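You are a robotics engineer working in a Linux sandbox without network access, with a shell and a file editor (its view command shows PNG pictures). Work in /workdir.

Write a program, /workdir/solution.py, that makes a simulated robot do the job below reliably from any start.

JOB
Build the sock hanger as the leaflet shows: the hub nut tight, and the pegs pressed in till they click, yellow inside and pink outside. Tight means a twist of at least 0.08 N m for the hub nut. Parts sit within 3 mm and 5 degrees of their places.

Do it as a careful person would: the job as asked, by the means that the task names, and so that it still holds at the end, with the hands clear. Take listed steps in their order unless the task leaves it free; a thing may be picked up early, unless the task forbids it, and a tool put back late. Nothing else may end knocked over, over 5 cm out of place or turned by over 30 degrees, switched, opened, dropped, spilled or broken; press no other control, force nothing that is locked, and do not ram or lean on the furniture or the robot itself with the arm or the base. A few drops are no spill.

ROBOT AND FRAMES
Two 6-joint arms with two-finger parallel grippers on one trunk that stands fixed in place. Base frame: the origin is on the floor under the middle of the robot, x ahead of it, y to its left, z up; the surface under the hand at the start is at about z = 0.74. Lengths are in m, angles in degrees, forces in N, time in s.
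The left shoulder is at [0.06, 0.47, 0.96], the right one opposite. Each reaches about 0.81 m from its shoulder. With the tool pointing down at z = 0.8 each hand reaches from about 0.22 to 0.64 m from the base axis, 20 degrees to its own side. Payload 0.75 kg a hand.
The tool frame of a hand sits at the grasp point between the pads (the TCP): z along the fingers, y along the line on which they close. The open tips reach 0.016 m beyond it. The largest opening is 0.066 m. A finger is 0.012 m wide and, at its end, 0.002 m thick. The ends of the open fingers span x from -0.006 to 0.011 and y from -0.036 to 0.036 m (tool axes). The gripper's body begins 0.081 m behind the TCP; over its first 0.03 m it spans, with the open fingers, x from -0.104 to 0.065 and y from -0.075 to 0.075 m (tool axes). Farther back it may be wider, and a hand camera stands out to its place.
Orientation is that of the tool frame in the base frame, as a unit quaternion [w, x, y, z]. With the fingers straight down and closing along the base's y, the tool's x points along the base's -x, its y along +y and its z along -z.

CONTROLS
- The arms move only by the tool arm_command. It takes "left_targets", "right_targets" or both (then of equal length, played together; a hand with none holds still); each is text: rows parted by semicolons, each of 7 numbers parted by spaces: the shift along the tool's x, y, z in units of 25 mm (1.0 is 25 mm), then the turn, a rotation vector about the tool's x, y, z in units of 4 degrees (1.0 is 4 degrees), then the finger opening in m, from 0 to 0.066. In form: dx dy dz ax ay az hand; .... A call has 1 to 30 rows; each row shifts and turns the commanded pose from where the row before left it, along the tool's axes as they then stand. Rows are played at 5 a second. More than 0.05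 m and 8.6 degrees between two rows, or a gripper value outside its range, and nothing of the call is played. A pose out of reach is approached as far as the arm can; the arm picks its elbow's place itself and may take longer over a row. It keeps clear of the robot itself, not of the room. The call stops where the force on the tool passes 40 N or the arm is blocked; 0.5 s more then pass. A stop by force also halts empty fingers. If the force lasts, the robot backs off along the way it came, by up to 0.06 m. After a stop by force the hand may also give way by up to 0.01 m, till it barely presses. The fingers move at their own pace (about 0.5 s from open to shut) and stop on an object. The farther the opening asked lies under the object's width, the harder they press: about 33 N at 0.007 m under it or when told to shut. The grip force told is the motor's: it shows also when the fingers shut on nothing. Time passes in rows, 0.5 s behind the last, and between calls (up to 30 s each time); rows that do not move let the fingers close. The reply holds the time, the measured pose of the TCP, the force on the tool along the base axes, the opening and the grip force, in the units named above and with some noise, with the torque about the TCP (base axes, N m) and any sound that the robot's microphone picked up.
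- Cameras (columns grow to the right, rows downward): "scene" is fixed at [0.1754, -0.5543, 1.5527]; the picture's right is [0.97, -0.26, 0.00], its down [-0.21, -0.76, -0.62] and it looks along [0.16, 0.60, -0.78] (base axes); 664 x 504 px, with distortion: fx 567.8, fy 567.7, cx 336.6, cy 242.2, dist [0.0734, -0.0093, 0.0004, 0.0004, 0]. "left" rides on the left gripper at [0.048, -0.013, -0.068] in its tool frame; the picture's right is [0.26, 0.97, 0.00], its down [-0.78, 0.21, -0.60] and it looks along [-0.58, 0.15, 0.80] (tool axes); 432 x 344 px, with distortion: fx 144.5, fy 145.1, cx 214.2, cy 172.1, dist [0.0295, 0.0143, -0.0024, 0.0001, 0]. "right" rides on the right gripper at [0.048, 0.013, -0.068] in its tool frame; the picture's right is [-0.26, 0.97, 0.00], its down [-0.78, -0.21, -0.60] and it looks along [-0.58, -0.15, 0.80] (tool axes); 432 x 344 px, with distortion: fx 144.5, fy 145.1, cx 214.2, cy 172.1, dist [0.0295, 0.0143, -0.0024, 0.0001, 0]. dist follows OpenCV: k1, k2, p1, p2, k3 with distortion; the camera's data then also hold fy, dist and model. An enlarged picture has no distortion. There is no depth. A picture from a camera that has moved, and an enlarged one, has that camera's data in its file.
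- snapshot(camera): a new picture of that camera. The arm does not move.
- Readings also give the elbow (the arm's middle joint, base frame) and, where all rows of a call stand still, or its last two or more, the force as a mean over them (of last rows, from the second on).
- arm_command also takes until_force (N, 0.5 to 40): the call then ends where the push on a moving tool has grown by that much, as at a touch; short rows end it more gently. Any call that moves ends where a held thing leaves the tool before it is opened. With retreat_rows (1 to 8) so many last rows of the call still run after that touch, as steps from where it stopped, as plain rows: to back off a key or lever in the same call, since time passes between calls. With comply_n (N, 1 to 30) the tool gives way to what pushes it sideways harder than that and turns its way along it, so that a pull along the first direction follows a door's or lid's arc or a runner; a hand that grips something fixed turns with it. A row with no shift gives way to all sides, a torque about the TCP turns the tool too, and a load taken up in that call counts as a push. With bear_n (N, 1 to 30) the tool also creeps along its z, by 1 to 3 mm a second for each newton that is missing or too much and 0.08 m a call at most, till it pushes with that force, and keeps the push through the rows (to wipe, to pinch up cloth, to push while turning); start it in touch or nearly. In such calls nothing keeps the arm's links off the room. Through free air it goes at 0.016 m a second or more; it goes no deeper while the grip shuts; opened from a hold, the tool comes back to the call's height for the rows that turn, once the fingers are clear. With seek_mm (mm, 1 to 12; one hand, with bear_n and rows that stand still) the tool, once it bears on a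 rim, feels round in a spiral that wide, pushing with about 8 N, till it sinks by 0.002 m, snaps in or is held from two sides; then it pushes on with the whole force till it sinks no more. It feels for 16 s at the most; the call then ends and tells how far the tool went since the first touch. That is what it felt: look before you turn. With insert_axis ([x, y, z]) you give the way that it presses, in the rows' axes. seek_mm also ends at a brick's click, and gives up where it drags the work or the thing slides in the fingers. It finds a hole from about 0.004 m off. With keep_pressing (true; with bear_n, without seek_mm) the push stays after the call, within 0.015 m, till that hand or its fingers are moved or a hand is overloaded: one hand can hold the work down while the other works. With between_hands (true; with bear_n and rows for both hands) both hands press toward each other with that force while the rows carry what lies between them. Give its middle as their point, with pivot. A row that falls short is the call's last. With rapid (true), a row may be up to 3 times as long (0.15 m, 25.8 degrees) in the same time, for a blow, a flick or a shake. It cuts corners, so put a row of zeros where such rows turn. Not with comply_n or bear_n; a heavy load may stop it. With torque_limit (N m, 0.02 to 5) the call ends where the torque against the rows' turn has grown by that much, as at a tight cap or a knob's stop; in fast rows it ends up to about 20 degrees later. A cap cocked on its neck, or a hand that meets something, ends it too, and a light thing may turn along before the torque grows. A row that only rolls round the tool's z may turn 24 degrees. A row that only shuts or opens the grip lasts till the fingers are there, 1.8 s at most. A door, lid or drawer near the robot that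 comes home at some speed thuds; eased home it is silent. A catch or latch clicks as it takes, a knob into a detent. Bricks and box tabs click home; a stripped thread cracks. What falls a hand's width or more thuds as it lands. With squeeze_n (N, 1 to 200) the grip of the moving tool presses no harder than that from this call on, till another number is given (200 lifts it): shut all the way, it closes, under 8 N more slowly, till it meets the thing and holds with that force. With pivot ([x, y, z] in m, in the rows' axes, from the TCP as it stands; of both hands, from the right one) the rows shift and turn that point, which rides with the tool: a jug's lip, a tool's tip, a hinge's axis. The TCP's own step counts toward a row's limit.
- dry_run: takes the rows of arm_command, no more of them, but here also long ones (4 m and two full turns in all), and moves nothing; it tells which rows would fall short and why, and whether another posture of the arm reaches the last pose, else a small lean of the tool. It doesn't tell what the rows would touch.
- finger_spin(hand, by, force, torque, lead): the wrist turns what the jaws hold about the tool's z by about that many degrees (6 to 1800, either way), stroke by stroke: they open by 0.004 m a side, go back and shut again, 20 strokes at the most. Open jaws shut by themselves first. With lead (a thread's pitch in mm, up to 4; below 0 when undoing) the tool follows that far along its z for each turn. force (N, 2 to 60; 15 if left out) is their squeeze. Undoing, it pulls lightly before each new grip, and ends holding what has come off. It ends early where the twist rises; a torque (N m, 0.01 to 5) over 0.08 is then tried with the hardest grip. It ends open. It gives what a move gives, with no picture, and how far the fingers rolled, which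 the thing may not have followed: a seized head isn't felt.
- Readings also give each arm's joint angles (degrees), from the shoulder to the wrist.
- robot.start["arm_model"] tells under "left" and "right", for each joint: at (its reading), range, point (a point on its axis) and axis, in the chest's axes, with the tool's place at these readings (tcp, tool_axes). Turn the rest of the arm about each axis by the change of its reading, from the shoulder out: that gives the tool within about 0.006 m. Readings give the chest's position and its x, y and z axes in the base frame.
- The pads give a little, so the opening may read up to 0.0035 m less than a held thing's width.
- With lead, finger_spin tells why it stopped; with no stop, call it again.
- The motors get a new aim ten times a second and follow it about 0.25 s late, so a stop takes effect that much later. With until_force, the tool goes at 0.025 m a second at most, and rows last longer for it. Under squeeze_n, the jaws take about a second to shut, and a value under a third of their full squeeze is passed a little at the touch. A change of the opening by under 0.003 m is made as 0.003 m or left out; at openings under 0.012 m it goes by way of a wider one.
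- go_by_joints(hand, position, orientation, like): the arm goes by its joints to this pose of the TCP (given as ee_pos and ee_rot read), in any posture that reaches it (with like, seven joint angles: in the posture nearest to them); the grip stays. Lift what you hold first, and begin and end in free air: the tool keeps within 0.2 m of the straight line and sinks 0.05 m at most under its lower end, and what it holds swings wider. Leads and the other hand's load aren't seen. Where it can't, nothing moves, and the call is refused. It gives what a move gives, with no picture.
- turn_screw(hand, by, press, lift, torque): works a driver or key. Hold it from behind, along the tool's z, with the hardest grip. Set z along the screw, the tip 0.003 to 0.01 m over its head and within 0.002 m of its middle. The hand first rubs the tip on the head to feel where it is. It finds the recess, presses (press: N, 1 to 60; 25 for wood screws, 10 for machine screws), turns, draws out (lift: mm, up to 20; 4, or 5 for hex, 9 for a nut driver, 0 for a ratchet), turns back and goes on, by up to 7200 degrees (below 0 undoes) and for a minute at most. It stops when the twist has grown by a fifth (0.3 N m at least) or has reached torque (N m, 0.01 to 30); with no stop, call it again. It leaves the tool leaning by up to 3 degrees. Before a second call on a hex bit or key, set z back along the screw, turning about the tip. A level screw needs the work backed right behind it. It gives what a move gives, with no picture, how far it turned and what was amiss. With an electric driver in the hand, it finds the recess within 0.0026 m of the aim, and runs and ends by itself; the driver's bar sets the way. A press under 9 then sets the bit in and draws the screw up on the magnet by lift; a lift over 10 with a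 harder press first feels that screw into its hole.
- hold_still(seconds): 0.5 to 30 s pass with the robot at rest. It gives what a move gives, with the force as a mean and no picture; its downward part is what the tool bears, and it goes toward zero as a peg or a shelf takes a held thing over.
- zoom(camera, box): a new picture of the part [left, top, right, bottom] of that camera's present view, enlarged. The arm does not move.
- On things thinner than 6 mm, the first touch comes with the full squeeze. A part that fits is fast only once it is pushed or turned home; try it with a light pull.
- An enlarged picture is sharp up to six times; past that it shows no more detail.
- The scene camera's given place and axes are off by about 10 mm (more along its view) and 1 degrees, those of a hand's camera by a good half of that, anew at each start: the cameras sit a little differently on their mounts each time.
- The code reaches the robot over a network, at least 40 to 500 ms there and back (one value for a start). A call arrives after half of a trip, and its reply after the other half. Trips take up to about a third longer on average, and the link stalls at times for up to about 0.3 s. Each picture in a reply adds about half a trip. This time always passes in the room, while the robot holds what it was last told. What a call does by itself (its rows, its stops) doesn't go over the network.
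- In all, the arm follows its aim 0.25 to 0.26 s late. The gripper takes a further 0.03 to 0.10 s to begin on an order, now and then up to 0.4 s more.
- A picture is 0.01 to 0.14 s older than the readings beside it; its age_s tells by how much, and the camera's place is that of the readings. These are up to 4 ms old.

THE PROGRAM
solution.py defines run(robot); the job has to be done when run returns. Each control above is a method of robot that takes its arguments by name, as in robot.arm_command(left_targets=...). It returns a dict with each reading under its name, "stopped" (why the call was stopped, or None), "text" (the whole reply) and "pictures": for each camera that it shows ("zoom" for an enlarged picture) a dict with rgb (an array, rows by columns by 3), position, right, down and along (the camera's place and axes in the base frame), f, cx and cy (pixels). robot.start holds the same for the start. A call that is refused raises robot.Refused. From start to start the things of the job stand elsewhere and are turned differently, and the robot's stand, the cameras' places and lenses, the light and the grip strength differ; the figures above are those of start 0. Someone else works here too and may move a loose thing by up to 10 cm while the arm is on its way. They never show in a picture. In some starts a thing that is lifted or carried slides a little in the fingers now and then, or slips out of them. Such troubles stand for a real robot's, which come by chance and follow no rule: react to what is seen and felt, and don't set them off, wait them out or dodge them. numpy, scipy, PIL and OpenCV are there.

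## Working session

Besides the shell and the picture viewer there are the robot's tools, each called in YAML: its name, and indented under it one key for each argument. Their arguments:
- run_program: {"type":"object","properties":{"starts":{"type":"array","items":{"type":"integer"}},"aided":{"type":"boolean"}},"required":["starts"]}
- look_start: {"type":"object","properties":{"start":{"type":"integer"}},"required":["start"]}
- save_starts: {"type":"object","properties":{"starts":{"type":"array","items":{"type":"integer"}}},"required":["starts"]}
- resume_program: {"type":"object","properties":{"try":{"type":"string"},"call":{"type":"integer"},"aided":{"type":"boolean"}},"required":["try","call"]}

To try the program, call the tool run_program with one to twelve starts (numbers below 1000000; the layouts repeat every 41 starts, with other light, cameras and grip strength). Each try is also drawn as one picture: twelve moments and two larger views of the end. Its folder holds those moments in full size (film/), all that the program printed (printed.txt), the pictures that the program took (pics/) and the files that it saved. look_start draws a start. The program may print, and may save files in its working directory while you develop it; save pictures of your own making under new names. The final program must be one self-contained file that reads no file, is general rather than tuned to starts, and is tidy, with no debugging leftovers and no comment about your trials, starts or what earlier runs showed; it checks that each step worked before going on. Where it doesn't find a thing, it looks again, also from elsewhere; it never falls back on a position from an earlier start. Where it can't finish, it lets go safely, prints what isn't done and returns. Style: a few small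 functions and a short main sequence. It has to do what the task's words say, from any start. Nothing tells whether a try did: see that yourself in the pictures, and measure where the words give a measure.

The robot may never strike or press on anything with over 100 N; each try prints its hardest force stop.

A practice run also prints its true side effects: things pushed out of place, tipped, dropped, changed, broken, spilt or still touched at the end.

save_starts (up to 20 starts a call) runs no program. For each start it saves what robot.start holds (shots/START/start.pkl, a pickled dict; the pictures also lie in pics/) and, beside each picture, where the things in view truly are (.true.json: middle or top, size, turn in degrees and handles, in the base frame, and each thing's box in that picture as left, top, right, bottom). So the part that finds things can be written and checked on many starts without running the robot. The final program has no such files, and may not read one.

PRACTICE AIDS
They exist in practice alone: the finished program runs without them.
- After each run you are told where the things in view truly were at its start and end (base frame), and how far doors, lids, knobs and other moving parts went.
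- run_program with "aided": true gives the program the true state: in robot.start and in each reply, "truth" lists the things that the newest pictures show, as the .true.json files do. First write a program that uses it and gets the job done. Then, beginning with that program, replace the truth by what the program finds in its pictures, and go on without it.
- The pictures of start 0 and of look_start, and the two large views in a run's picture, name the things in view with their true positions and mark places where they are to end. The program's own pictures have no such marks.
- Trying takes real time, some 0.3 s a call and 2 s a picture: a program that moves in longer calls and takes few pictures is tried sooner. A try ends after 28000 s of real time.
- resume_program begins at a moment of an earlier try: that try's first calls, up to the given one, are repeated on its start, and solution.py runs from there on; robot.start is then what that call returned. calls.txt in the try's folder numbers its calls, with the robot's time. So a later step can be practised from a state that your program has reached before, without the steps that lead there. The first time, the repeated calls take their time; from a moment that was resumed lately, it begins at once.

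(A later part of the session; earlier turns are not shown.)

```bash
cd /workdir; cat src/a_geometry.py src/b_vision.py
```

```text
"""Builds the sock hanger: arms on the hub's pins, the nut on top, then the yellow and the pink pegs.

Lengths are in mm and angles in degrees; a pose is a 4x4 matrix. Parts are found by fitting their
edges in the hand cameras' pictures, and a held part is steered by what one picture shows of it
and of its seat.
"""
import itertools
from collections import namedtuple

import cv2
import numpy as np
from numpy.linalg import inv, norm
from scipy.ndimage import binary_fill_holes, gaussian_filter1d
from scipy.spatial import ConvexHull, cKDTree
from scipy.spatial.transform import Rotation


class Trouble(Exception):
    """A step did not work out."""


# ---------------------------------------------------------------- poses

NOTHING = np.zeros((0, 3))


def rot(vector):
    return cv2.Rodrigues(np.radians(np.array(vector, float)))[0]


def pose(x=0., y=0., z=0., yaw=0., lean=(0, 0, 0)):
    T = np.eye(4)
    T[:3, :3] = rot(lean) @ rot([0, 0, yaw])
    T[:3, 3] = x, y, z
    return T


def frame(R, position):
    T = pose(*position)
    T[:3, :3] = Rotation.from_matrix(R).as_matrix()
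    return T


def carried(T, points):
    return np.asarray(points) @ T[:3, :3].T + T[:3, 3]


def six(T):
    """Shift and rotation vector of a pose."""
    return np.r_[T[:3, 3], np.degrees(Rotation.from_matrix(T[:3, :3]).as_rotvec())]


def wrap(angle, span=360):
    return (angle + span / 2) % span - span / 2


def heading(v):
    return np.degrees(np.arctan2(v[1], v[0]))


def lean_of(T):
    axis = np.cross([0, 0, 1], T[:3, 2])
    return axis / max(norm(axis), 1e-9) * np.degrees(np.arctan2(norm(axis), T[2, 2]))


def yaw_of(T):
    return heading(rot(-lean_of(T)) @ T[:3, 0])


def level(T):
    return pose(*T[:3, 3], yaw_of(T))


def raised(T, height):
    return pose(z=height) @ T


def gap_to(points, others):
    """The distance on the table from each point to the nearest of the others."""
    return cKDTree(np.vstack([others, [9e3] * 3])[:, :2]).query(points[..., :2])[0]


# ---------------------------------------------------------------- shapes

def ring(radius, z, x=0., y=0., n=24):
    a = np.arange(n) * 2 * np.pi / n
    return np.c_[x + radius * np.cos(a), y + radius * np.sin(a), np.full(n, z)]


def cylinder(radius, z0, z1, x=0., n=24):
    return np.vstack([ring(radius, z0, x, n=n), ring(radius, z1, x, n=n)])


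def prism(corners, z0, z1):
    return np.array([(x, y, z) for x, y in corners for z in (z0, z1)], float)


def box(x0, x1, half, z0, z1):
    return prism([(x0, half), (x0, -half), (x1, half), (x1, -half)], z0, z1)


def rod(a, b, radius, z):
    section = ring(radius, 0, n=12)[:, [2, 0, 1]] @ rot([0, 0, heading(np.subtract(b, a))]).T
    return np.vstack([section + (*a, z), section + (*b, z)])


class Shape:
    """Convex solids and flat loops of one colour, with points spaced along their edges."""

    def __init__(self, colour, solids, loops=()):
        self.colour, self.solids = colour, [np.array(s, float) for s in solids]
        self.corners = np.vstack(self.solids)
        self.middle = (self.corners.min(0) + self.corners.max(0)) / 2
        self.radius = norm(self.corners - self.middle, axis=1).max()
        self.planes, lines, up = [], [], np.array([0, 0, 1.])
        for k, solid in enumerate(self.solids):
            hull = ConvexHull(solid)
            self.planes.append(np.unique(hull.equations.round(5), axis=0))
            for i, (corners, neighbours) in enumerate(zip(hull.simplices, hull.neighbors)):
                for j, other in enumerate(neighbours):
                    n1, n2 = hull.equations[i, :3], hull.equations[other, :3]
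                    if other > i and n1 @ n2 < .9999:
                        lines.append((*solid[np.delete(corners, j)], n1, n2, k))
        lines += [(a, b, up, up, -1) for loop in loops for a, b in zip(loop, np.roll(loop, 1, 0))]
        rows = []
        for a, b, n1, n2, k in lines:
            n = max(1, round(norm(b - a) / 1.5))
            rows += [[*(a + t * (b - a)), *(b - a) / norm(b - a), *n1, *n2, k] for t in (np.arange(n) + .5) / n]
        rows = np.array(rows)
        for k, planes in enumerate(self.planes):
            inside = (rows[:, :3] @ planes[:, :3].T + planes[:, 3]).max(1) < .05
            rows = rows[~inside | (rows[:, 12] == k) | (rows[:, 12] < 0)]
        self.points, self.tangents, self.n1, self.n2 = np.split(rows[:, :12], 4, 1)
        self.crease = ((self.n1 * self.n2).sum(1) < .8) | (rows[:, 12] < 0)

    def hides(self, points, eye, margin):
        rays, hidden = eye - points, np.zeros(len(points), bool)
        near = norm(np.cross(rays, self.middle - points), axis=1) < (self.radius + 1) * norm(rays, axis=1)
        for planes in self.planes if near.any() else ():
            rate = rays[near] @ planes[:, :3].T
            t = (margin - points[near] @ planes[:, :3].T - planes[:, 3]) / np.where(abs(rate) < 1e-9, 1e-9, rate)
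            hidden[near] |= np.where(rate < 0, t, 0).max(1).clip(0) < np.where(rate >= 0, t, 1).min(1).clip(None, 1)
        return hidden

    def visible(self, T, others):
        """The edge points that a camera sees; all poses are in the camera's frame."""
        eye = inv(T)[:3, 3]
        front1, front2 = (((eye - self.points) * n).sum(1) > 0 for n in (self.n1, self.n2))
        seen = np.flatnonzero((self.crease & (front1 | front2)) | (front1 != front2))
        seen = seen[~self.hides(self.points[seen], eye, -.15)]
        for shape, place in others:
            seen = seen[~shape.hides(carried(inv(place) @ T, self.points[seen]), inv(place)[:3, 3], .7)]
        return seen


def finger(y, heights):
    """Points of a finger with its pad at y, in the hand frame: origin between the tips, z toward the wrist, x toward the camera."""
    return np.array([(x, y + np.copysign(out * z, y), z) for z in heights for x, out in (
        (5.1 + .275 * z, .128), (5.1 + .192 * z, .433), (0, .433), (-5.1 - .345 * z, .09), (-5.1 - .345 * z, .433))])


def fingers(gap, length):
    return Shape('dark', [finger(side * abs(gap) / 2, (.01, length)) for side in (1., -1.)])


WEDGE = prism([(42.85, 0), (40.35, 12.65), (31.2, 3.25), (31.2, -3.25), (40.35, -12.65)], 3, 15.6)
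HOOK = [(43, 0), (87, 0)] + [carried(pose(112, 0, 0, a), [22, 0, 0])[:2] for a in range(-150, 130, 38)]
SEATS = [pose(yaw=30 + 60 * k) @ pose(28) for k in range(6)]
HUB = Shape('white', [cylinder(43, 0, 3, n=48), cylinder(7.9, 3, 15.8), cylinder(5.9, 15.8, 29.3)]
            + [rod(a, b, 3.3, 3) for a, b in zip(HOOK, HOOK[1:])]
            + [carried(pose(yaw=60 * k), WEDGE) for k in range(6)]
            + [carried(seat, cylinder(3.5, 3, 13.9)) for seat in SEATS])
HOLES = {'yellow': pose(55, 0, 17.3), 'pink': pose(110, 0, 17.3)}
ARM = Shape('teal', [cylinder(8.4, 3.7, 15.5), cylinder(8.7, 0, 15.5, 55), cylinder(8.7, 0, 15.5, 110),
                     box(0, 19.5, 5.85, 3.7, 15.5), box(18.5, 110, 5.85, 0, 15.5)],
            [ring(3.8, 15.5), ring(4.7, 15.5, 55), ring(4.7, 15.5, 110), prism([(19, -5), (19, 5)], 15.5, 15.5)[::2]])
ROLLS = {ARM: 0, **{Shape('teal', [carried(pose(z=z, lean=(roll, 0, 0)) @ pose(z=-7.75), solid) for solid in ARM.solids], loops): roll
                    for roll, z, loops in ((90, 8.7, ()), (-90, 8.7, ()),
                                           (180, 7.75, [ring(3.8, 11.8), ring(3.5, 15.5, 55), ring(3.5, 15.5, 110)]))}}
NUT = Shape('white', [cylinder(37.6, 1.4, 4, n=48)], [ring(6.15, 19), ring(14.4, 19)])
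PEG_LEVELS = [box(-x, x, 6, z, z) for x, z in ((8.9, 4.8), (6.1, 32.5), (6.5, 48.5), (3.5, 62.4))]
PEGS = {colour: Shape(colour, [cylinder(9, 0, 4.8), np.vstack(PEG_LEVELS[:2]), np.vstack(PEG_LEVELS[1:])]) for colour in HOLES}
SLOTS = [pose(x, y) for x in (-50, 0, 50) for y in (-69, -23, 23, 69)]
BOARD_TOP, NUT_HOME = 17.6, 15.6
PLATE = Shape('wood', [box(-72, 72, 91, 0, BOARD_TOP)], [ring(3.5, BOARD_TOP, *slot[:2, 3]) for slot in SLOTS])


class Part:
    """A shape placed in a model or on a parent part. give weighs how firmly its six freedoms are tied to its home."""

    def __init__(self, shape, home=np.eye(4), give=None, parent=None):
        self.shape, self.home, self.give, self.parent = shape, home, give, parent
        self.place, self.match, self.fast = home, 0., False

    def in_model(self):
        return self.parent.place @ self.place if self.parent else self.place


# ---------------------------------------------------------------- pictures

TINTS = 'teal', 'yellow', 'pink'


def read(image, at):
    at = at.clip(-9, 9999).astype(np.float32)
    return cv2.remap(image.astype(np.float32, copy=False), at[..., 0], at[..., 1], cv2.INTER_LINEAR, borderMode=cv2.BORDER_REPLICATE)


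class Picture:
    """A picture without distortion, with its colours sorted against that of the wooden table."""

    def __init__(self, data, eye, wood):
        self.eye, self.f, self.centre = eye, data['f'], np.array([data['cx'], data['cy']])
        self.image = cv2.GaussianBlur(data['rgb'].astype(np.float32), (0, 0), .7)
        self.size = np.array(self.image.shape[1::-1])
        log = np.log(cv2.GaussianBlur(self.image, (0, 0), .8) + 8)
        a, b, bright = log[..., 1] - log[..., 0], log[..., 2] - log[..., 1], self.image.max(2)
        if wood is None:
            brown = (a > -.55) & (a < -.17) & (b > -.55) & (b < -.17) & (bright > 70)
            wood = (np.median(a[brown]), np.median(b[brown])) if brown.mean() > .02 else (-.3, -.36)
        self.wood, a, b = wood, a - wood[0], b - wood[1]
        teal = a > .47
        dark = (bright < 100) & ~teal & (a + b > .2) & (a > .05)
        pink, yellow = (b - a > .3) & (a < .08), (b < -.25) & ~teal
        self.masks = dict(teal=teal, dark=dark, white=(a + b > .3) & (a > .12) & ~teal & ~dark,
                          pink=pink, yellow=yellow, peg=pink | yellow)
        self.tints = cv2.GaussianBlur(np.dstack([self.masks[colour] for colour in TINTS]).astype(np.float32), (0, 0), .8)

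    def pixels(self, points):
        return self.centre + self.f * points[..., :2] / np.maximum(points[..., 2:], 1)

    def sample(self, image, points, outside=0.):
        """The image's values where these points of the base frame appear."""
        at = self.pixels(carried(inv(self.eye), points)).clip(-9, 9999).astype(np.float32)
        return cv2.remap(image.astype(np.float32), at[..., 0], at[..., 1], cv2.INTER_LINEAR, borderValue=outside)

    def outline(self, placed, shrink=1):
        out = np.zeros(self.size[::-1] // shrink, np.uint8)
        for shape, T in placed:
            for solid in shape.solids:
                corners = ((self.pixels(carried(T, solid)) + .5) / shrink - .5).clip(-2000, 2000)
                cv2.fillConvexPoly(out, cv2.convexHull((corners * 8).astype(np.int32)), 1, shift=3)
        return out

    def share(self, colour, shape, T):
        """How much of the outline of a shape that is placed in the base frame has this colour."""
        body = self.outline([(shape, inv(self.eye) @ T)]) > 0
        return self.masks[colour][body].sum() / (body.sum() + 1)

    def normals(self, points, tangents):
        at = self.pixels(points)
        along = self.pixels(points + .1 * tangents) - at
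        return at, along[:, ::-1] * (-1, 1) / (norm(along, axis=1)[:, None] + 1e-12)

    def rims(self, placed, seen):
        """For each model point on the rim of a coloured patch: its colour's number, signed by the side it lies on."""
        out = []
        bodies = [self.outline([(shape, T) for shape, T in placed if shape.colour == colour]) for colour in TINTS]
        for (shape, T), i in zip(placed, seen):
            out.append(np.zeros(len(i), int))
            if shape.colour in TINTS and len(i):
                k = TINTS.index(shape.colour)
                at, normal = self.normals(carried(T, shape.points[i]), shape.tangents[i] @ T[:3, :3].T)
                sides = read(bodies[k], at[:, None] + normal[:, None] * [[-2], [2]])
                out[-1] = (k + 1) * (sides[:, 0] - sides[:, 1]).round().astype(int)
        return out

    def edges(self, points, tangents, rims, reach):
        """For each model point: its normal in the picture, the nearest edge along that, and the edge's weight."""
        at, normal = self.normals(points, tangents)
        steps = np.arange(-reach - 2, reach + 2.1, .5)
        grid = at[:, None] + steps[:, None] * normal[:, None]
        profile = sum(read(self.image, grid + side * normal[:, None, ::-1] * (1, -1)) for side in (-1, 0, 1)) / 3
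        slope, steps = norm(profile[:, 2:] - profile[:, :-2], axis=2), steps[2:-2]
        before, peak, after = slope[:, :-2], slope[:, 1:-1], slope[:, 2:]
        score = ((peak > before) & (peak >= after) & (peak > 4)) * np.sqrt(peak.clip(0, 60)) * np.exp(-.75 * (steps / reach) ** 2)
        tint = read(self.tints, grid)[np.arange(len(at)), :, abs(rims) - 1] * np.sign(rims)[:, None]
        score *= 1 + 4 * (tint[:, :-4] - tint[:, 4:]).clip(0)
        best = np.arange(len(at)), score.argmax(1)
        before, peak, after, found = before[best], peak[best], after[best], score[best] > 0
        offset = steps[best[1]] + .25 * (before - after) / np.minimum(before - 2 * peak + after, -1e-6)
        return normal, (at * normal).sum(1) + np.where(found, offset, 0), found * peak.clip(0, 30) / 30 * np.where(rims, 2, 1)

    def shows(self, points):
        at = self.pixels(points)
        return (at > 2).all(1) & (at < self.size - 3).all(1) & (points[:, 2] > 10)


def search(picture, parts, guesses, reach, blockers, shrink=3):
    """Slides the model's outline over the patches of its colours. Returns the poses, the best first."""
    parts = [part for part in parts if part.shape is not PLATE]
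    colours = {'peg' if part.shape.colour in PEGS else part.shape.colour for part in parts}
    field = np.any([picture.masks[colour] for colour in colours], 0) * 2. - 1
    if 'dark' not in colours:
        field[picture.masks['dark'] | (picture.outline(blockers) > 0)] = 0
    w, h = picture.size // shrink
    field = cv2.resize(field[:h * shrink, :w * shrink].astype(np.float32), (int(w), int(h)), interpolation=cv2.INTER_AREA)
    centre, found = np.mean([carried(part.in_model(), part.shape.middle) for part in parts], 0), []
    for T in guesses:
        T, scale = T.copy(), picture.f / max(carried(T, centre)[2], 20) / shrink
        for span in (int(reach * scale) + 1, max(2, int(reach * scale / 3))):
            body = picture.outline([(part.shape, T @ part.in_model()) for part in parts], shrink).astype(np.float32)
            template = body - 2 * cv2.GaussianBlur(body, (0, 0), 3 * scale) * (1 - body)
            _, score, _, (u, v) = cv2.minMaxLoc(cv2.matchTemplate(np.pad(field, span), template, cv2.TM_CCORR))
            middle = carried(T, centre)
            ray = middle / middle[2] + np.array([u - span, v - span, 0]) * shrink / picture.f
            T[:3, 3] += ray * (middle @ T[:3, 2]) / (ray @ T[:3, 2]) - middle
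        found.append((score / (norm(template) + 1), T))
    return [T for _, T in sorted(found, key=lambda entry: -entry[0])]


def track(picture, parts, T, blockers, give, rest, enough):
    """Fits the model's edges to the picture's. Returns its pose, the share of edges that match, and the parts' places."""
    def in_model():
        return [place if k < 0 else places[k] @ place for k, place in zip(parents, places)]

    places, parents = [part.place for part in parts], np.array([parts.index(part.parent) if part.parent else -1 for part in parts])
    ties = np.concatenate([np.zeros(6) + give] + [part.give or [1e6] * 6 for part in parts])
    for turn, reach in enumerate((14, 10, 8, 6, 5, 3, 2, 2)):
        placed = [(part.shape, T @ P) for part, P in zip(parts, in_model())]
        if turn % 2 == 0:
            seen = [shape.visible(P, placed[:k] + placed[k + 1:] + blockers) for k, (shape, P) in enumerate(placed)]
            seen = [i[picture.shows(carried(P, shape.points[i]))] for i, (shape, P) in zip(seen, placed)]
            rims = np.concatenate(picture.rims(placed, seen))
        owner = np.repeat(np.arange(len(parts)), [len(i) for i in seen])
        if len(owner) < 20:
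            return T, 0., places, [0.] * len(parts)
        own = [part.shape.points[i] for part, i in zip(parts, seen)]
        normal, target, strength = picture.edges(
            np.vstack([carried(P, points) for (_, P), points in zip(placed, own)]),
            np.vstack([shape.tangents[i] @ P[:3, :3].T for (shape, P), i in zip(placed, seen)]), rims, reach)
        for step in range(4):
            model = np.vstack([carried(P, points) for P, points in zip(in_model(), own)])
            X = carried(T, model)
            error = target - (picture.pixels(X) * normal).sum(1)
            weight = strength / (1 + (4 * error / reach) ** 2) ** (2 if step else 1)
            pull = picture.f / X[:, 2:] * np.c_[normal, -(normal * X[:, :2]).sum(1) / X[:, 2]] @ T[:3, :3]
            J = np.zeros((len(X), len(ties)))
            J[:, :6] = np.c_[pull, np.radians(np.cross(model, pull))]
            strain = [six(inv(T) @ rest)] + [np.zeros(6)] * len(parts)
            for k, (part, P) in enumerate(zip(parts, in_model())):
                if part.give:
                    rides = (owner == k) | (parents[owner] == k)
                    local = pull[rides] @ P[:3, :3]
                    J[rides, 6 * k + 6:6 * k + 12] = np.c_[local, np.radians(np.cross(carried(inv(P), model[rides]), local))]
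                    strain[k + 1] = six(inv(places[k]) @ part.home)
            damping = np.tile([1, 1, 1, .3, .3, .3], len(parts) + 1) * reach / 2
            change = np.linalg.solve(J.T @ (J * weight[:, None]) + np.diag(ties + damping),
                                     J.T @ (weight * error) + ties * np.concatenate(strain))
            T, *places = [P @ pose(*d[:3], lean=d[3:]) for P, d in zip([T] + places, change.reshape(-1, 6))]
    good = (abs(error) < 1) & (strength > 0)
    return T, good.sum() / max(enough, len(good)), places, [good[owner == k].mean() if len(i) > 30 else np.nan for k, i in enumerate(seen)]


def fit(picture, parts, guesses, blockers=(), reach=0, give=0, rest=None, enough=0):
    """The model's pose in the base frame and how well it matches; loose parts get their new places."""
    view = inv(picture.eye)
    blockers, starts = [(shape, view @ T) for shape, T in blockers], [view @ T for T in guesses]
    if reach:
        scaled = [frame(T[:3, :3], T[:3, 3] * scale) for T in starts for scale in (.92, 1, 1.08)]
        starts = starts[:1] + search(picture, parts, scaled, reach, blockers)[:3 if len(guesses) == 1 else 5]
    fits = [track(picture, parts, T, blockers, give, T if rest is None else view @ rest, enough) for T in starts]
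    T, match, places, matches = max(fits, key=lambda result: result[1])
    for part, place, part.match in zip(parts, places, matches):
        part.place = place
    return picture.eye @ T, match
```

```bash
cd /workdir; cat src/c_hand.py src/d_things.py
```

```text
# ---------------------------------------------------------------- hands

ON_AXIS = pose(3.6)
TIP = ON_AXIS @ pose(z=16, lean=(180, 0, 0))
BODY = np.array([(x, y, 97) for x in np.linspace(-104, 65, 5) for y in np.linspace(-75, 75, 5)] + [(48, 0, 72)])
TABLE, STAND, LEAFLET_SLOPE = 740., 245., .35
LINK, STIFFNESS = 302, 200e3
GRIPPED, OFF_CENTRE = [0, 20, 0, 30, 1, 30], [0, .3, 0, 30, 1, 30]


class Hand:
    """One arm. Its poses are those of the hand frame, corrected for the tilt that its readings miss."""
    reply = None

    def __init__(self, robot, side):
        self.robot, self.side, self.sign = robot, side, 1 if side == 'left' else -1
        self.shoulder = np.array([60., 470 * self.sign, 960])
        self.gap, self.tilt, self.wood = 66, np.eye(3), None
        self.held, self.origin, self.span, self.clicked = None, None, 0, False
        self.leaflet = cKDTree([(9e3, 0)])
        data = robot.start['pictures'][side]
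        self.f, self.centre = data['f'], np.array([data['cx'], data['cy']])
        self.size = np.array(data['rgb'].shape[1::-1])
        Hand.reply = robot.start
        self.camera = inv(self.at()) @ frame(np.c_[data['right'], data['down'], data['along']],
                                             1000 * np.array(data['position']))

    def call(self, name, **arguments):
        try:
            reply = getattr(self.robot, name)(**arguments)
        except self.robot.Refused as refusal:
            raise Trouble(f'the robot refused a call ({refusal})')
        self.clicked |= 'snap' in reply['text']
        return reply

    def read(self, name):
        return np.array(Hand.reply[f'{self.side}_{name}'])

    def width(self):
        return 1000 * float(self.read('finger_gap'))

    def load(self):
        return self.read('contact_force')[2]

    def bearing(self, T):
        return heading(T[:3, 3] - self.shoulder)

    def distance(self, points):
        return norm(np.asarray(points)[..., :2] - self.shoulder[:2], axis=-1)

    def toil(self, points, spread=0):
        """How hard it is to work straight down within this distance of these places."""
        return (abs(self.distance(points) - 420) + spread - 125).clip(0) + (STAND + spread - points[..., 0]).clip(0)

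    def roll(self, T):
        return wrap(yaw_of(T) - self.bearing(T) - 180)

    def skew(self, T):
        Z = rot([0, 0, self.bearing(T)])
        return Z @ self.tilt @ Z.T

    def at(self):
        T = frame(Rotation.from_quat(np.roll(self.read('ee_rot'), -1)).as_matrix(), 1000 * self.read('ee_pos'))
        return frame(self.skew(T) @ T[:3, :3], T[:3, 3]) @ TIP

    def as_read(self, T):
        tool = T @ inv(TIP)
        tool[:3, :3] = self.skew(tool).T @ tool[:3, :3]
        return tool

    def straighten(self, T):
        """Learns the hand's tilt from a thing that lies flat on the table, and returns that thing's pose anew."""
        before = self.at()
        Z = rot([0, 0, self.bearing(before)])
        self.tilt = Z.T @ rot(-lean_of(T)) @ Z @ self.tilt
        return level(self.at() @ inv(before) @ T)

    def wrist(self, T):
        return carried(self.as_read(T), [0, 0, -200]) - self.shoulder

    def stretch(self, T):
        """How far the arm has to reach out for this pose; it ends at 606 and gets unsteady before that."""
        x, y, z = self.wrist(T)
        return max(norm([x, y, z]), LINK + norm([np.hypot(x, y) - LINK, min(z - 47, 0)]))

    def leaned(self, T, lean):
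        """The pose with its wrist tipped toward the shoulder or, for a negative lean, away from the robot's stand."""
        return frame(rot(rot([0, 0, self.bearing(T) * (lean > 0)]) @ [0, -lean, 0]) @ T[:3, :3], T[:3, 3])

    def viewpoint(self, T, distance):
        """A pose that has this place in view. The hand leans to keep the arm bent, and to look past the robot's stand."""
        far, near = np.clip((self.distance(T[:3, 3]) - 530) / 7, 0, 45), np.clip((330 - T[0, 3]) / 4, 0, 30)
        return self.leaned(pose(*T[:2, 3], TABLE, self.bearing(T)), far - near) @ pose(-60, 0, distance + 1.3 * far, 180)

    def strained(self, force, T=None):
        """The pose to ask for so that the soft joints press straight down by this much more."""
        T = self.at() if T is None else T
        half = self.wrist(T) / 2
        up = np.cross(np.cross(half, [0, 0, 1]), half)
        elbow = self.shoulder + half + up / norm(up) * np.sqrt(max(0, LINK ** 2 - half @ half))
        for joint in (elbow, self.shoulder):
            bend = np.degrees(np.cross(T[:3, 3] - joint, [0, 0, -force]) / STIFFNESS)
            T = pose(*joint, lean=bend) @ pose(*-joint) @ T
        return T

    def rows(self, goals, step, swing=8):
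        """Steps in the tool's own axes that lead through the goals; the wrist rolls the way that avoids its stop."""
        poses = [self.at()]
        for goal in goals:
            start = poses[-1]
            turn = np.clip(self.roll(goal), -172, 172) + self.bearing(goal) - self.roll(start) - self.bearing(start)
            tip = lean_of(goal) - lean_of(start)
            n = int(np.ceil(max(1, norm((goal - start)[:3, 3]) / step, (abs(turn) + norm(tip)) / swing)))
            poses += [pose(*(start + t * (goal - start))[:3, 3], yaw_of(start) + t * turn, lean_of(start) + t * tip)
                      for t in np.arange(1, n + 1) / n]
        tools = [self.as_read(T) for T in poses]
        return [six(inv(a) @ b) for a, b in zip(tools, tools[1:])]

    def targets(self, rows, gap):
        return {f'{self.side}_targets': ';'.join(
            ' '.join(f'{v:.4f}' for v in (*row[:3] / 25, *row[3:] / 4, gap / 1000)) for row in rows)}

    def can_reach(self, T, gap):
        return 'every row is in reach' in self.call('dry_run', **self.targets(self.rows([T], 999, 90), gap))['text']

    def play(self, rows, **options):
        """False if the call was stopped."""
        for i in range(0, len(rows), 30):
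            Hand.reply = self.call('arm_command', **self.targets(rows[i:i + 30], self.gap), **options)
            if Hand.reply['stopped']:
                return False
        return True

    def move(self, *goals, step=30):
        return self.play(self.rows(goals, step))

    def skirt(self, start, goal, radius):
        """The corners of the way between two poses: it is drawn back where a thing of this radius would brush the leaflet."""
        gaps = self.leaflet.query(np.linspace(start[:2, 3], goal[:2, 3], 30))[0]
        if gaps.min() + 5 > min(radius + 20, gaps[0], gaps[-1]):
            return [start, goal]
        return [start] + [pose(min(0, self.leaflet.mins[0] - radius - 20 - T[0, 3])) @ T for T in (start, goal)] + [goal]

    def travel(self, goal, clear=125):
        """Goes to the goal over the tops of the things on the table."""
        for _ in range(3):
            ends = [self.at(), goal]
            over = [raised(T, max(0, TABLE + clear - T[2, 3])) for T in ends]
            over = [pose(*rot([0, 0, self.bearing(T)]) @ [min(0, 570 - self.stretch(T)), 0, 0]) @ T for T in over]
            over = self.skirt(*over, max(90, self.span * bool(self.held)))
            if self.move(*over * int(norm((ends[1] - ends[0])[:2, 3]) > 25), goal):
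                return
        raise Trouble(f'the {self.side} arm is blocked')

    def land(self, goal, rise=16):
        """Comes down on the goal, always from the same side, so that the joints' friction acts alike each time."""
        aside = pose(*rot([0, 0, self.bearing(goal)]) @ [3, 7, rise + 2])
        self.move(aside @ goal, raised(goal, rise), goal, step=4)

    def press(self, force):
        """Presses down until a click is heard or the force is reached."""
        for _ in range(int(force / 2) + 2):
            if self.clicked or self.load() > force or not self.move(self.strained(min(3, 38 - self.load())), step=4):
                return

    def unload(self):
        for _ in range(4):
            if self.load() > 3:
                self.move(self.strained(-.8 * self.load()), step=5)

    def lift(self, height):
        """Takes up the joints' friction first, so that the hand rises straight."""
        self.unload()
        start = self.at()
        for _ in range(5):
            if self.at()[2, 3] < start[2, 3] + .7:
                self.move(self.strained(-3), step=5)
        self.move(raised(start, min(height, 14)), step=4)
        if height > 14:
            self.move(raised(start, height), step=12)

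    def grip(self, gap):
        self.gap = gap
        self.play([np.zeros(6)] * 2)

    def let_go(self, rise):
        self.unload()
        self.grip(min(66, self.width() + 18))
        self.held = None
        self.lift(rise)

    def rest(self):
        for _ in range(8):
            before, Hand.reply = self.at(), self.call('hold_still', seconds=.5)
            if norm((self.at() - before)[:3, 3]) < 1.5:
                return

    def zoom(self, points):
        """A picture enlarged to these points of the hand frame, or the whole view."""
        corners = np.r_[0, 0, self.size]
        if len(points):
            X = carried(inv(self.camera), points)
            at = (self.centre + self.f * X[:, :2] / X[:, 2:].clip(10)).clip(0, self.size)
            half = self.size * np.clip((np.ptp(at, axis=0) / self.size).max(), .17, 1) / 2
            middle = ((at.min(0) + at.max(0)) / 2).clip(half, self.size - half)
            corners = np.r_[middle - half, middle + half]
        reply = self.call('zoom', camera=self.side, box=[int(round(v)) for v in corners])
        Hand.reply = {**Hand.reply, **reply}
        picture = Picture(reply['pictures']['zoom'], self.at() @ self.camera, self.wood)
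        self.wood = picture.wood
        return picture

    def look(self, points=NOTHING):
        self.rest()
        return self.zoom(carried(inv(self.at()), points))

    def blockers(self):
        held = [(self.held.shape, self.at() @ self.held.place)] if self.held else []
        return [(fingers(self.width(), 70), self.at())] + held

    def find_fingers(self):
        """Measures where the camera really sits, from the fingers' outline: all that stays grey before several backgrounds."""
        self.gap, background = 62, 0
        for count, (x, y, yaw) in enumerate(((340, 200, 0), (360, 300, 20), (380, 110, -20), (330, 360, -30), (320, 150, 30))):
            self.travel(pose(x, y * self.sign, 960, 180 + yaw * self.sign))
            self.rest()
            picture = self.zoom(box(-22, 22, 54, -10, 20))
            background = np.maximum(background, np.maximum(picture.image @ [1, 0, -1], picture.image.min(2) - 120))
            if count >= 2:
                picture.image, picture.masks['dark'] = np.dstack([2 * background.clip(20, 70)] * 3), background < 45
                T = here = self.at()
                for reach in (22, 6):
                    T, match = fit(picture, [Part(fingers(self.width(), 30))], [T], (), reach, [0, 0, 0, 5, 5, 5], here)
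                if match > .41 and norm((T - here)[:3, 3]) < 25:
                    self.camera = inv(T) @ picture.eye
                    return
        raise Trouble(f'the {self.side} camera does not show its fingers')

    def find_held(self, picture):
        """Measures how the held part sits between the fingers."""
        held, here, held.match = self.held, self.at(), .45
        for reach, give, doubt in ((0, GRIPPED, 0), (8, GRIPPED, 0), (8, OFF_CENTRE, .15)):
            if held.match + doubt < .8:
                T, match = fit(picture, [Part(held.shape)], [here @ held.place], self.blockers()[:1], reach, give, here @ held.home, 100)
                if match - doubt > held.match:
                    held.place, held.match = inv(here) @ T, match


# ---------------------------------------------------------------- things

FLAT, FREE, NEARBY = [0, 0, 0, 200, 200, 0], [0, 0, 0, 3, 3, 0], [0, 0, 8, 4, 4, 0]
ASLANT, SWINGS, SCREWED = [0, 0, 0, 2, 1, 0], [2e3] * 5 + [0], [2e3, 2e3, 0, 2e3, 2e3, 2e3]
STANDS, SNAPPED = [60, 60, 600, 60, 60, 2], [600, 600, 600, 60, 60, 2]
SPINE = np.array([(x, 0, 8) for x in range(0, 111, 10)])


def turns(step, span=360):
    return [pose(yaw=yaw) for yaw in range(0, span, step)]


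class Thing:
    """A model that lies on the table, and where it was seen last."""
    give, least, sure, enough = FLAT, .48, .6, 150

    def __init__(self, name, parts, colour=None, area=0, turns=()):
        self.name, self.parts, self.colour, self.area = name, parts, colour, area
        self.searches = [(35, turns, self.sure), (110, turns, self.sure)]
        self.pose, self.match, self.seen_by, self.beside = None, 0., None, []

    def where(self, part):
        return self.pose @ part.in_model()

    def upright(self, part):
        return self.pose @ level(part.in_model())

    def outline(self, margin=0, part=None):
        points = np.vstack([carried(self.where(p), p.shape.points[::2]) for p in ([part] if part else self.parts)])
        return np.vstack([points + shift for shift in ring(margin, 0, n=4)]) if margin else points

    def radius(self):
        return norm((self.outline() - self.pose[:3, 3])[:, :2], axis=1).max()

    def pegs(self, colours=tuple(PEGS)):
        return [part for part in self.parts if part.shape.colour in colours]

    def possible(self, picture, T):
        return abs(T[2, 3] - TABLE) < 40 and norm(lean_of(T)) < 16

    def settled(self, T):
        return level(T)

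    def hinders(self, points):
        """Whether something that lies beside the thing is under these points."""
        return False

    def refit(self, hand, picture, reach=0, moves=(pose(),), give=FLAT, least=0):
        """Moves the model to where the picture shows it. False if it does not show there."""
        guesses, places = [self.pose @ move for move in moves], [part.place for part in self.parts]
        T, self.match = fit(picture, self.parts, guesses, hand.blockers() + self.beside, reach, give, None, self.enough)
        if self.match < (least or self.least) or not self.possible(picture, T):
            for part, place in zip(self.parts, places):
                part.place = place
            return False
        self.pose = hand.straighten(T) if give is FREE else self.settled(T)
        return True

    def focus(self, hand, picture, part, reach=0):
        """Refits to a close picture of this part."""
        return self.refit(hand, picture, reach)

    def search(self, hand):
        """Looks for the thing round its last place, then closely. False if it is not there."""
        picture = hand.look(self.outline(120))
        found = any(self.refit(hand, picture, reach, moves, self.give, least) for reach, moves, least in self.searches)
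        return found and self.confirm(hand, hand.look(self.outline(12)))

    def confirm(self, hand, picture):
        return self.refit(hand, picture, give=self.give, least=self.sure - .05)


class Arm(Thing):
    """A loose arm. Its two ends look nearly alike, and once it has dropped it may lie on any side, or aslant."""
    least, sure, enough = .55, .55, 220

    def __init__(self, hanger):
        super().__init__('arm', [Part(ARM, pose(-55))], 'teal', 2300, turns(12, 180))
        self.beside, self.seated = [(ARM, hanger.where(arm)) for arm in hanger.arms], hanger.spokes()
        self.neighbours = NOTHING
        self.searches.append((110, turns(12, 180), .36))

    def possible(self, picture, T):
        apart = gap_to(carried(T @ pose(-55), SPINE), self.seated).mean() > 14
        return abs(T[2, 3] - TABLE) < 40 and norm(lean_of(T)) < 35 and apart

    def settled(self, T):
        return T if norm(lean_of(T)) > 4 else level(T)

    def hinders(self, points):
        return gap_to(points, carried(self.pose, self.neighbours)).min() < 7

    def confirm(self, hand, picture):
        def trial(shape, give):
            guesses = [level(self.pose) @ turn for turn in turns(180)]
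            T, match = fit(picture, [Part(shape, part.home)], guesses, hand.blockers() + self.beside, 0, give, None, self.enough)
            return match - .07 * (shape is not ARM) - .08 * (give is ASLANT), shape, T

        part = self.parts[0]
        _, part.shape, self.pose = max((trial(shape, give) for shape in ROLLS for give in (FLAT, ASLANT)), key=lambda t: t[0])
        found = self.refit(hand, picture, least=.6)
        own = cv2.dilate(picture.outline([(part.shape, inv(picture.eye) @ self.where(part))]), np.ones((9, 9)))
        around = np.array([[(x, y, 12) for x in range(-40, 41, 2)] for y in range(-30, 31, 2) if abs(y) > 11])
        self.neighbours = around[picture.sample(picture.masks['teal'] & (own == 0), carried(self.pose, around)) > .9]
        return found


class Nut(Thing):
    """The loose nut. It has few edges, so it also has to show as a white disc."""
    least, sure = .38, .45

    def __init__(self):
        super().__init__('nut', [Part(NUT)], 'white', 5000, turns(360))

    def possible(self, picture, T):
        inside, around = (picture.sample(picture.masks['white'], carried(T, ring(r, 4))[None]).mean() for r in (28, 48))
        return super().possible(picture, T) and inside - around > .4


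class Hanger(Thing):
    """The hub with all that has been put on it."""
    give = FREE

    def __init__(self):
        super().__init__('hub', [Part(HUB)], 'white', 7500, turns(12))

    @property
    def arms(self):
        return [part for part in self.parts if part.shape is ARM]

    @property
    def handle(self):
        """The part by which it is carried: the nut once that is on, else the hub."""
        return next((part for part in self.parts if part.shape is NUT), self.parts[0])

    def free_seats(self):
        return [seat for seat in SEATS if not any(arm.home is seat for arm in self.arms)]

    def free_arms(self, colour):
        return [arm for arm in self.arms if not any(peg.parent is arm for peg in self.pegs([colour]))]

    def swings(self):
        return np.array([yaw_of(inv(arm.home) @ arm.place) for arm in self.arms])

    def spokes(self):
        return np.reshape([carried(self.where(arm), SPINE) for arm in self.arms], (-1, 3))

    def refit(self, hand, picture, reach=0, moves=(pose(),), give=FLAT, least=0):
        before, places = self.pose, [part.place for part in self.parts]
        if len(moves) > 1:
            guesses = [before @ move for move in moves]
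            self.pose, reach = level(fit(picture, self.parts, guesses, hand.blockers(), reach, FLAT, None, self.enough)[0]), 0
            self.find_hook(picture)
            self.find_swings(picture, hand.blockers())
        if super().refit(hand, picture, reach, give=give, least=least):
            for arm, swing in zip(self.arms, self.swings()):
                arm.place = arm.home @ pose(yaw=np.clip(swing, -15, 15))
            return True
        self.pose = before
        for part, place in zip(self.parts, places):
            part.place = place
        return False

    def confirm(self, hand, picture):
        """A coloured part also counts as seen where its colour fills its outline."""
        found = super().confirm(hand, picture)
        for part in self.arms + self.pegs():
            part.match = np.maximum(part.match, picture.share(part.shape.colour, part.shape, self.where(part)))
        return found

    def focus(self, hand, picture, part, reach=0):
        """An arm that bears a peg is fitted on its own, as a close picture of its end shows little of the hub."""
        arm = part.parent or part
        pegs = [peg for peg in self.pegs() if peg.parent is arm]
        if not pegs:
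            return self.refit(hand, picture, reach)
        end, stem = arm.place @ HOLES['pink'], Part(ARM, inv(HOLES['pink']))
        branch = Thing('arm', [stem] + [Part(peg.shape, peg.home @ pose(yaw=yaw_of(peg.place)), SNAPPED, stem) for peg in pegs])
        branch.pose = self.pose @ end
        branch.beside = [(other.shape, self.where(other)) for other in self.parts if other not in [arm] + pegs]
        found = branch.refit(hand, picture, reach, give=NEARBY)
        self.pose, self.match = level(branch.pose @ inv(end)), branch.match
        return found

    def find_hook(self, picture):
        hook = np.array([(x, 0, 3) for x in range(50, 90, 5)] + [(x, y, 3) for x, y in HOOK[1:]])
        turned = np.array([carried(self.pose @ pose(yaw=yaw), hook) for yaw in range(360)])
        shares = gaussian_filter1d(picture.sample(picture.masks['white'], turned).mean(1), 1.5, mode='wrap')
        if shares.max() > .3:
            self.pose = self.pose @ pose(yaw=shares.argmax())

    def find_swings(self, picture, blockers):
        hidden = picture.outline([(shape, inv(picture.eye) @ T) for shape, T in blockers]) > 0
        coloured = np.where(hidden, .6, picture.masks['teal'] | picture.masks['peg'])
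        strip = np.array([[(x, y, 15.5) for x in range(20, 116, 4)] for y in (-4, 0, 4)])
        for arm in self.arms:
            places = [arm.place] + [arm.home @ pose(yaw=swing) for swing in range(-16, 17, 2)]
            shares = [picture.sample(coloured, carried(self.pose @ place, strip)).mean() for place in places]
            if max(shares) > max(shares[0] + .1, .65):
                arm.place = places[np.argmax(shares)]


class Board(Thing):
    """The board with the pegs that still stand in it."""
    give = FREE

    def __init__(self):
        pegs = [Part(peg, raised(slot, BOARD_TOP), STANDS) for slot, peg in zip(SLOTS, itertools.cycle(PEGS.values()))]
        super().__init__('peg board', [Part(PLATE)] + pegs, 'peg', 1e5, turns(10))
        self.searches.insert(0, (25, turns(360), self.sure))

    def confirm(self, hand, picture):
        """Makes sure that the model is no row of slots off, and tells the pegs' colours: the pinkest ones are pink."""
        def pinkness(peg):
            return picture.share('pink', peg.shape, self.where(peg)) - picture.share('yellow', peg.shape, self.where(peg))

        rows = [pose(x, y) for x in (0, -50, 50) for y in (0, -46, 46)]
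        if not self.refit(hand, picture, 0, rows, FREE, self.sure):
            return False
        yellow = len(self.pegs(['yellow']))
        for rank, peg in enumerate(sorted(self.pegs(), key=pinkness)):
            peg.shape = PEGS['yellow' if rank < yellow else 'pink']
        return True
```

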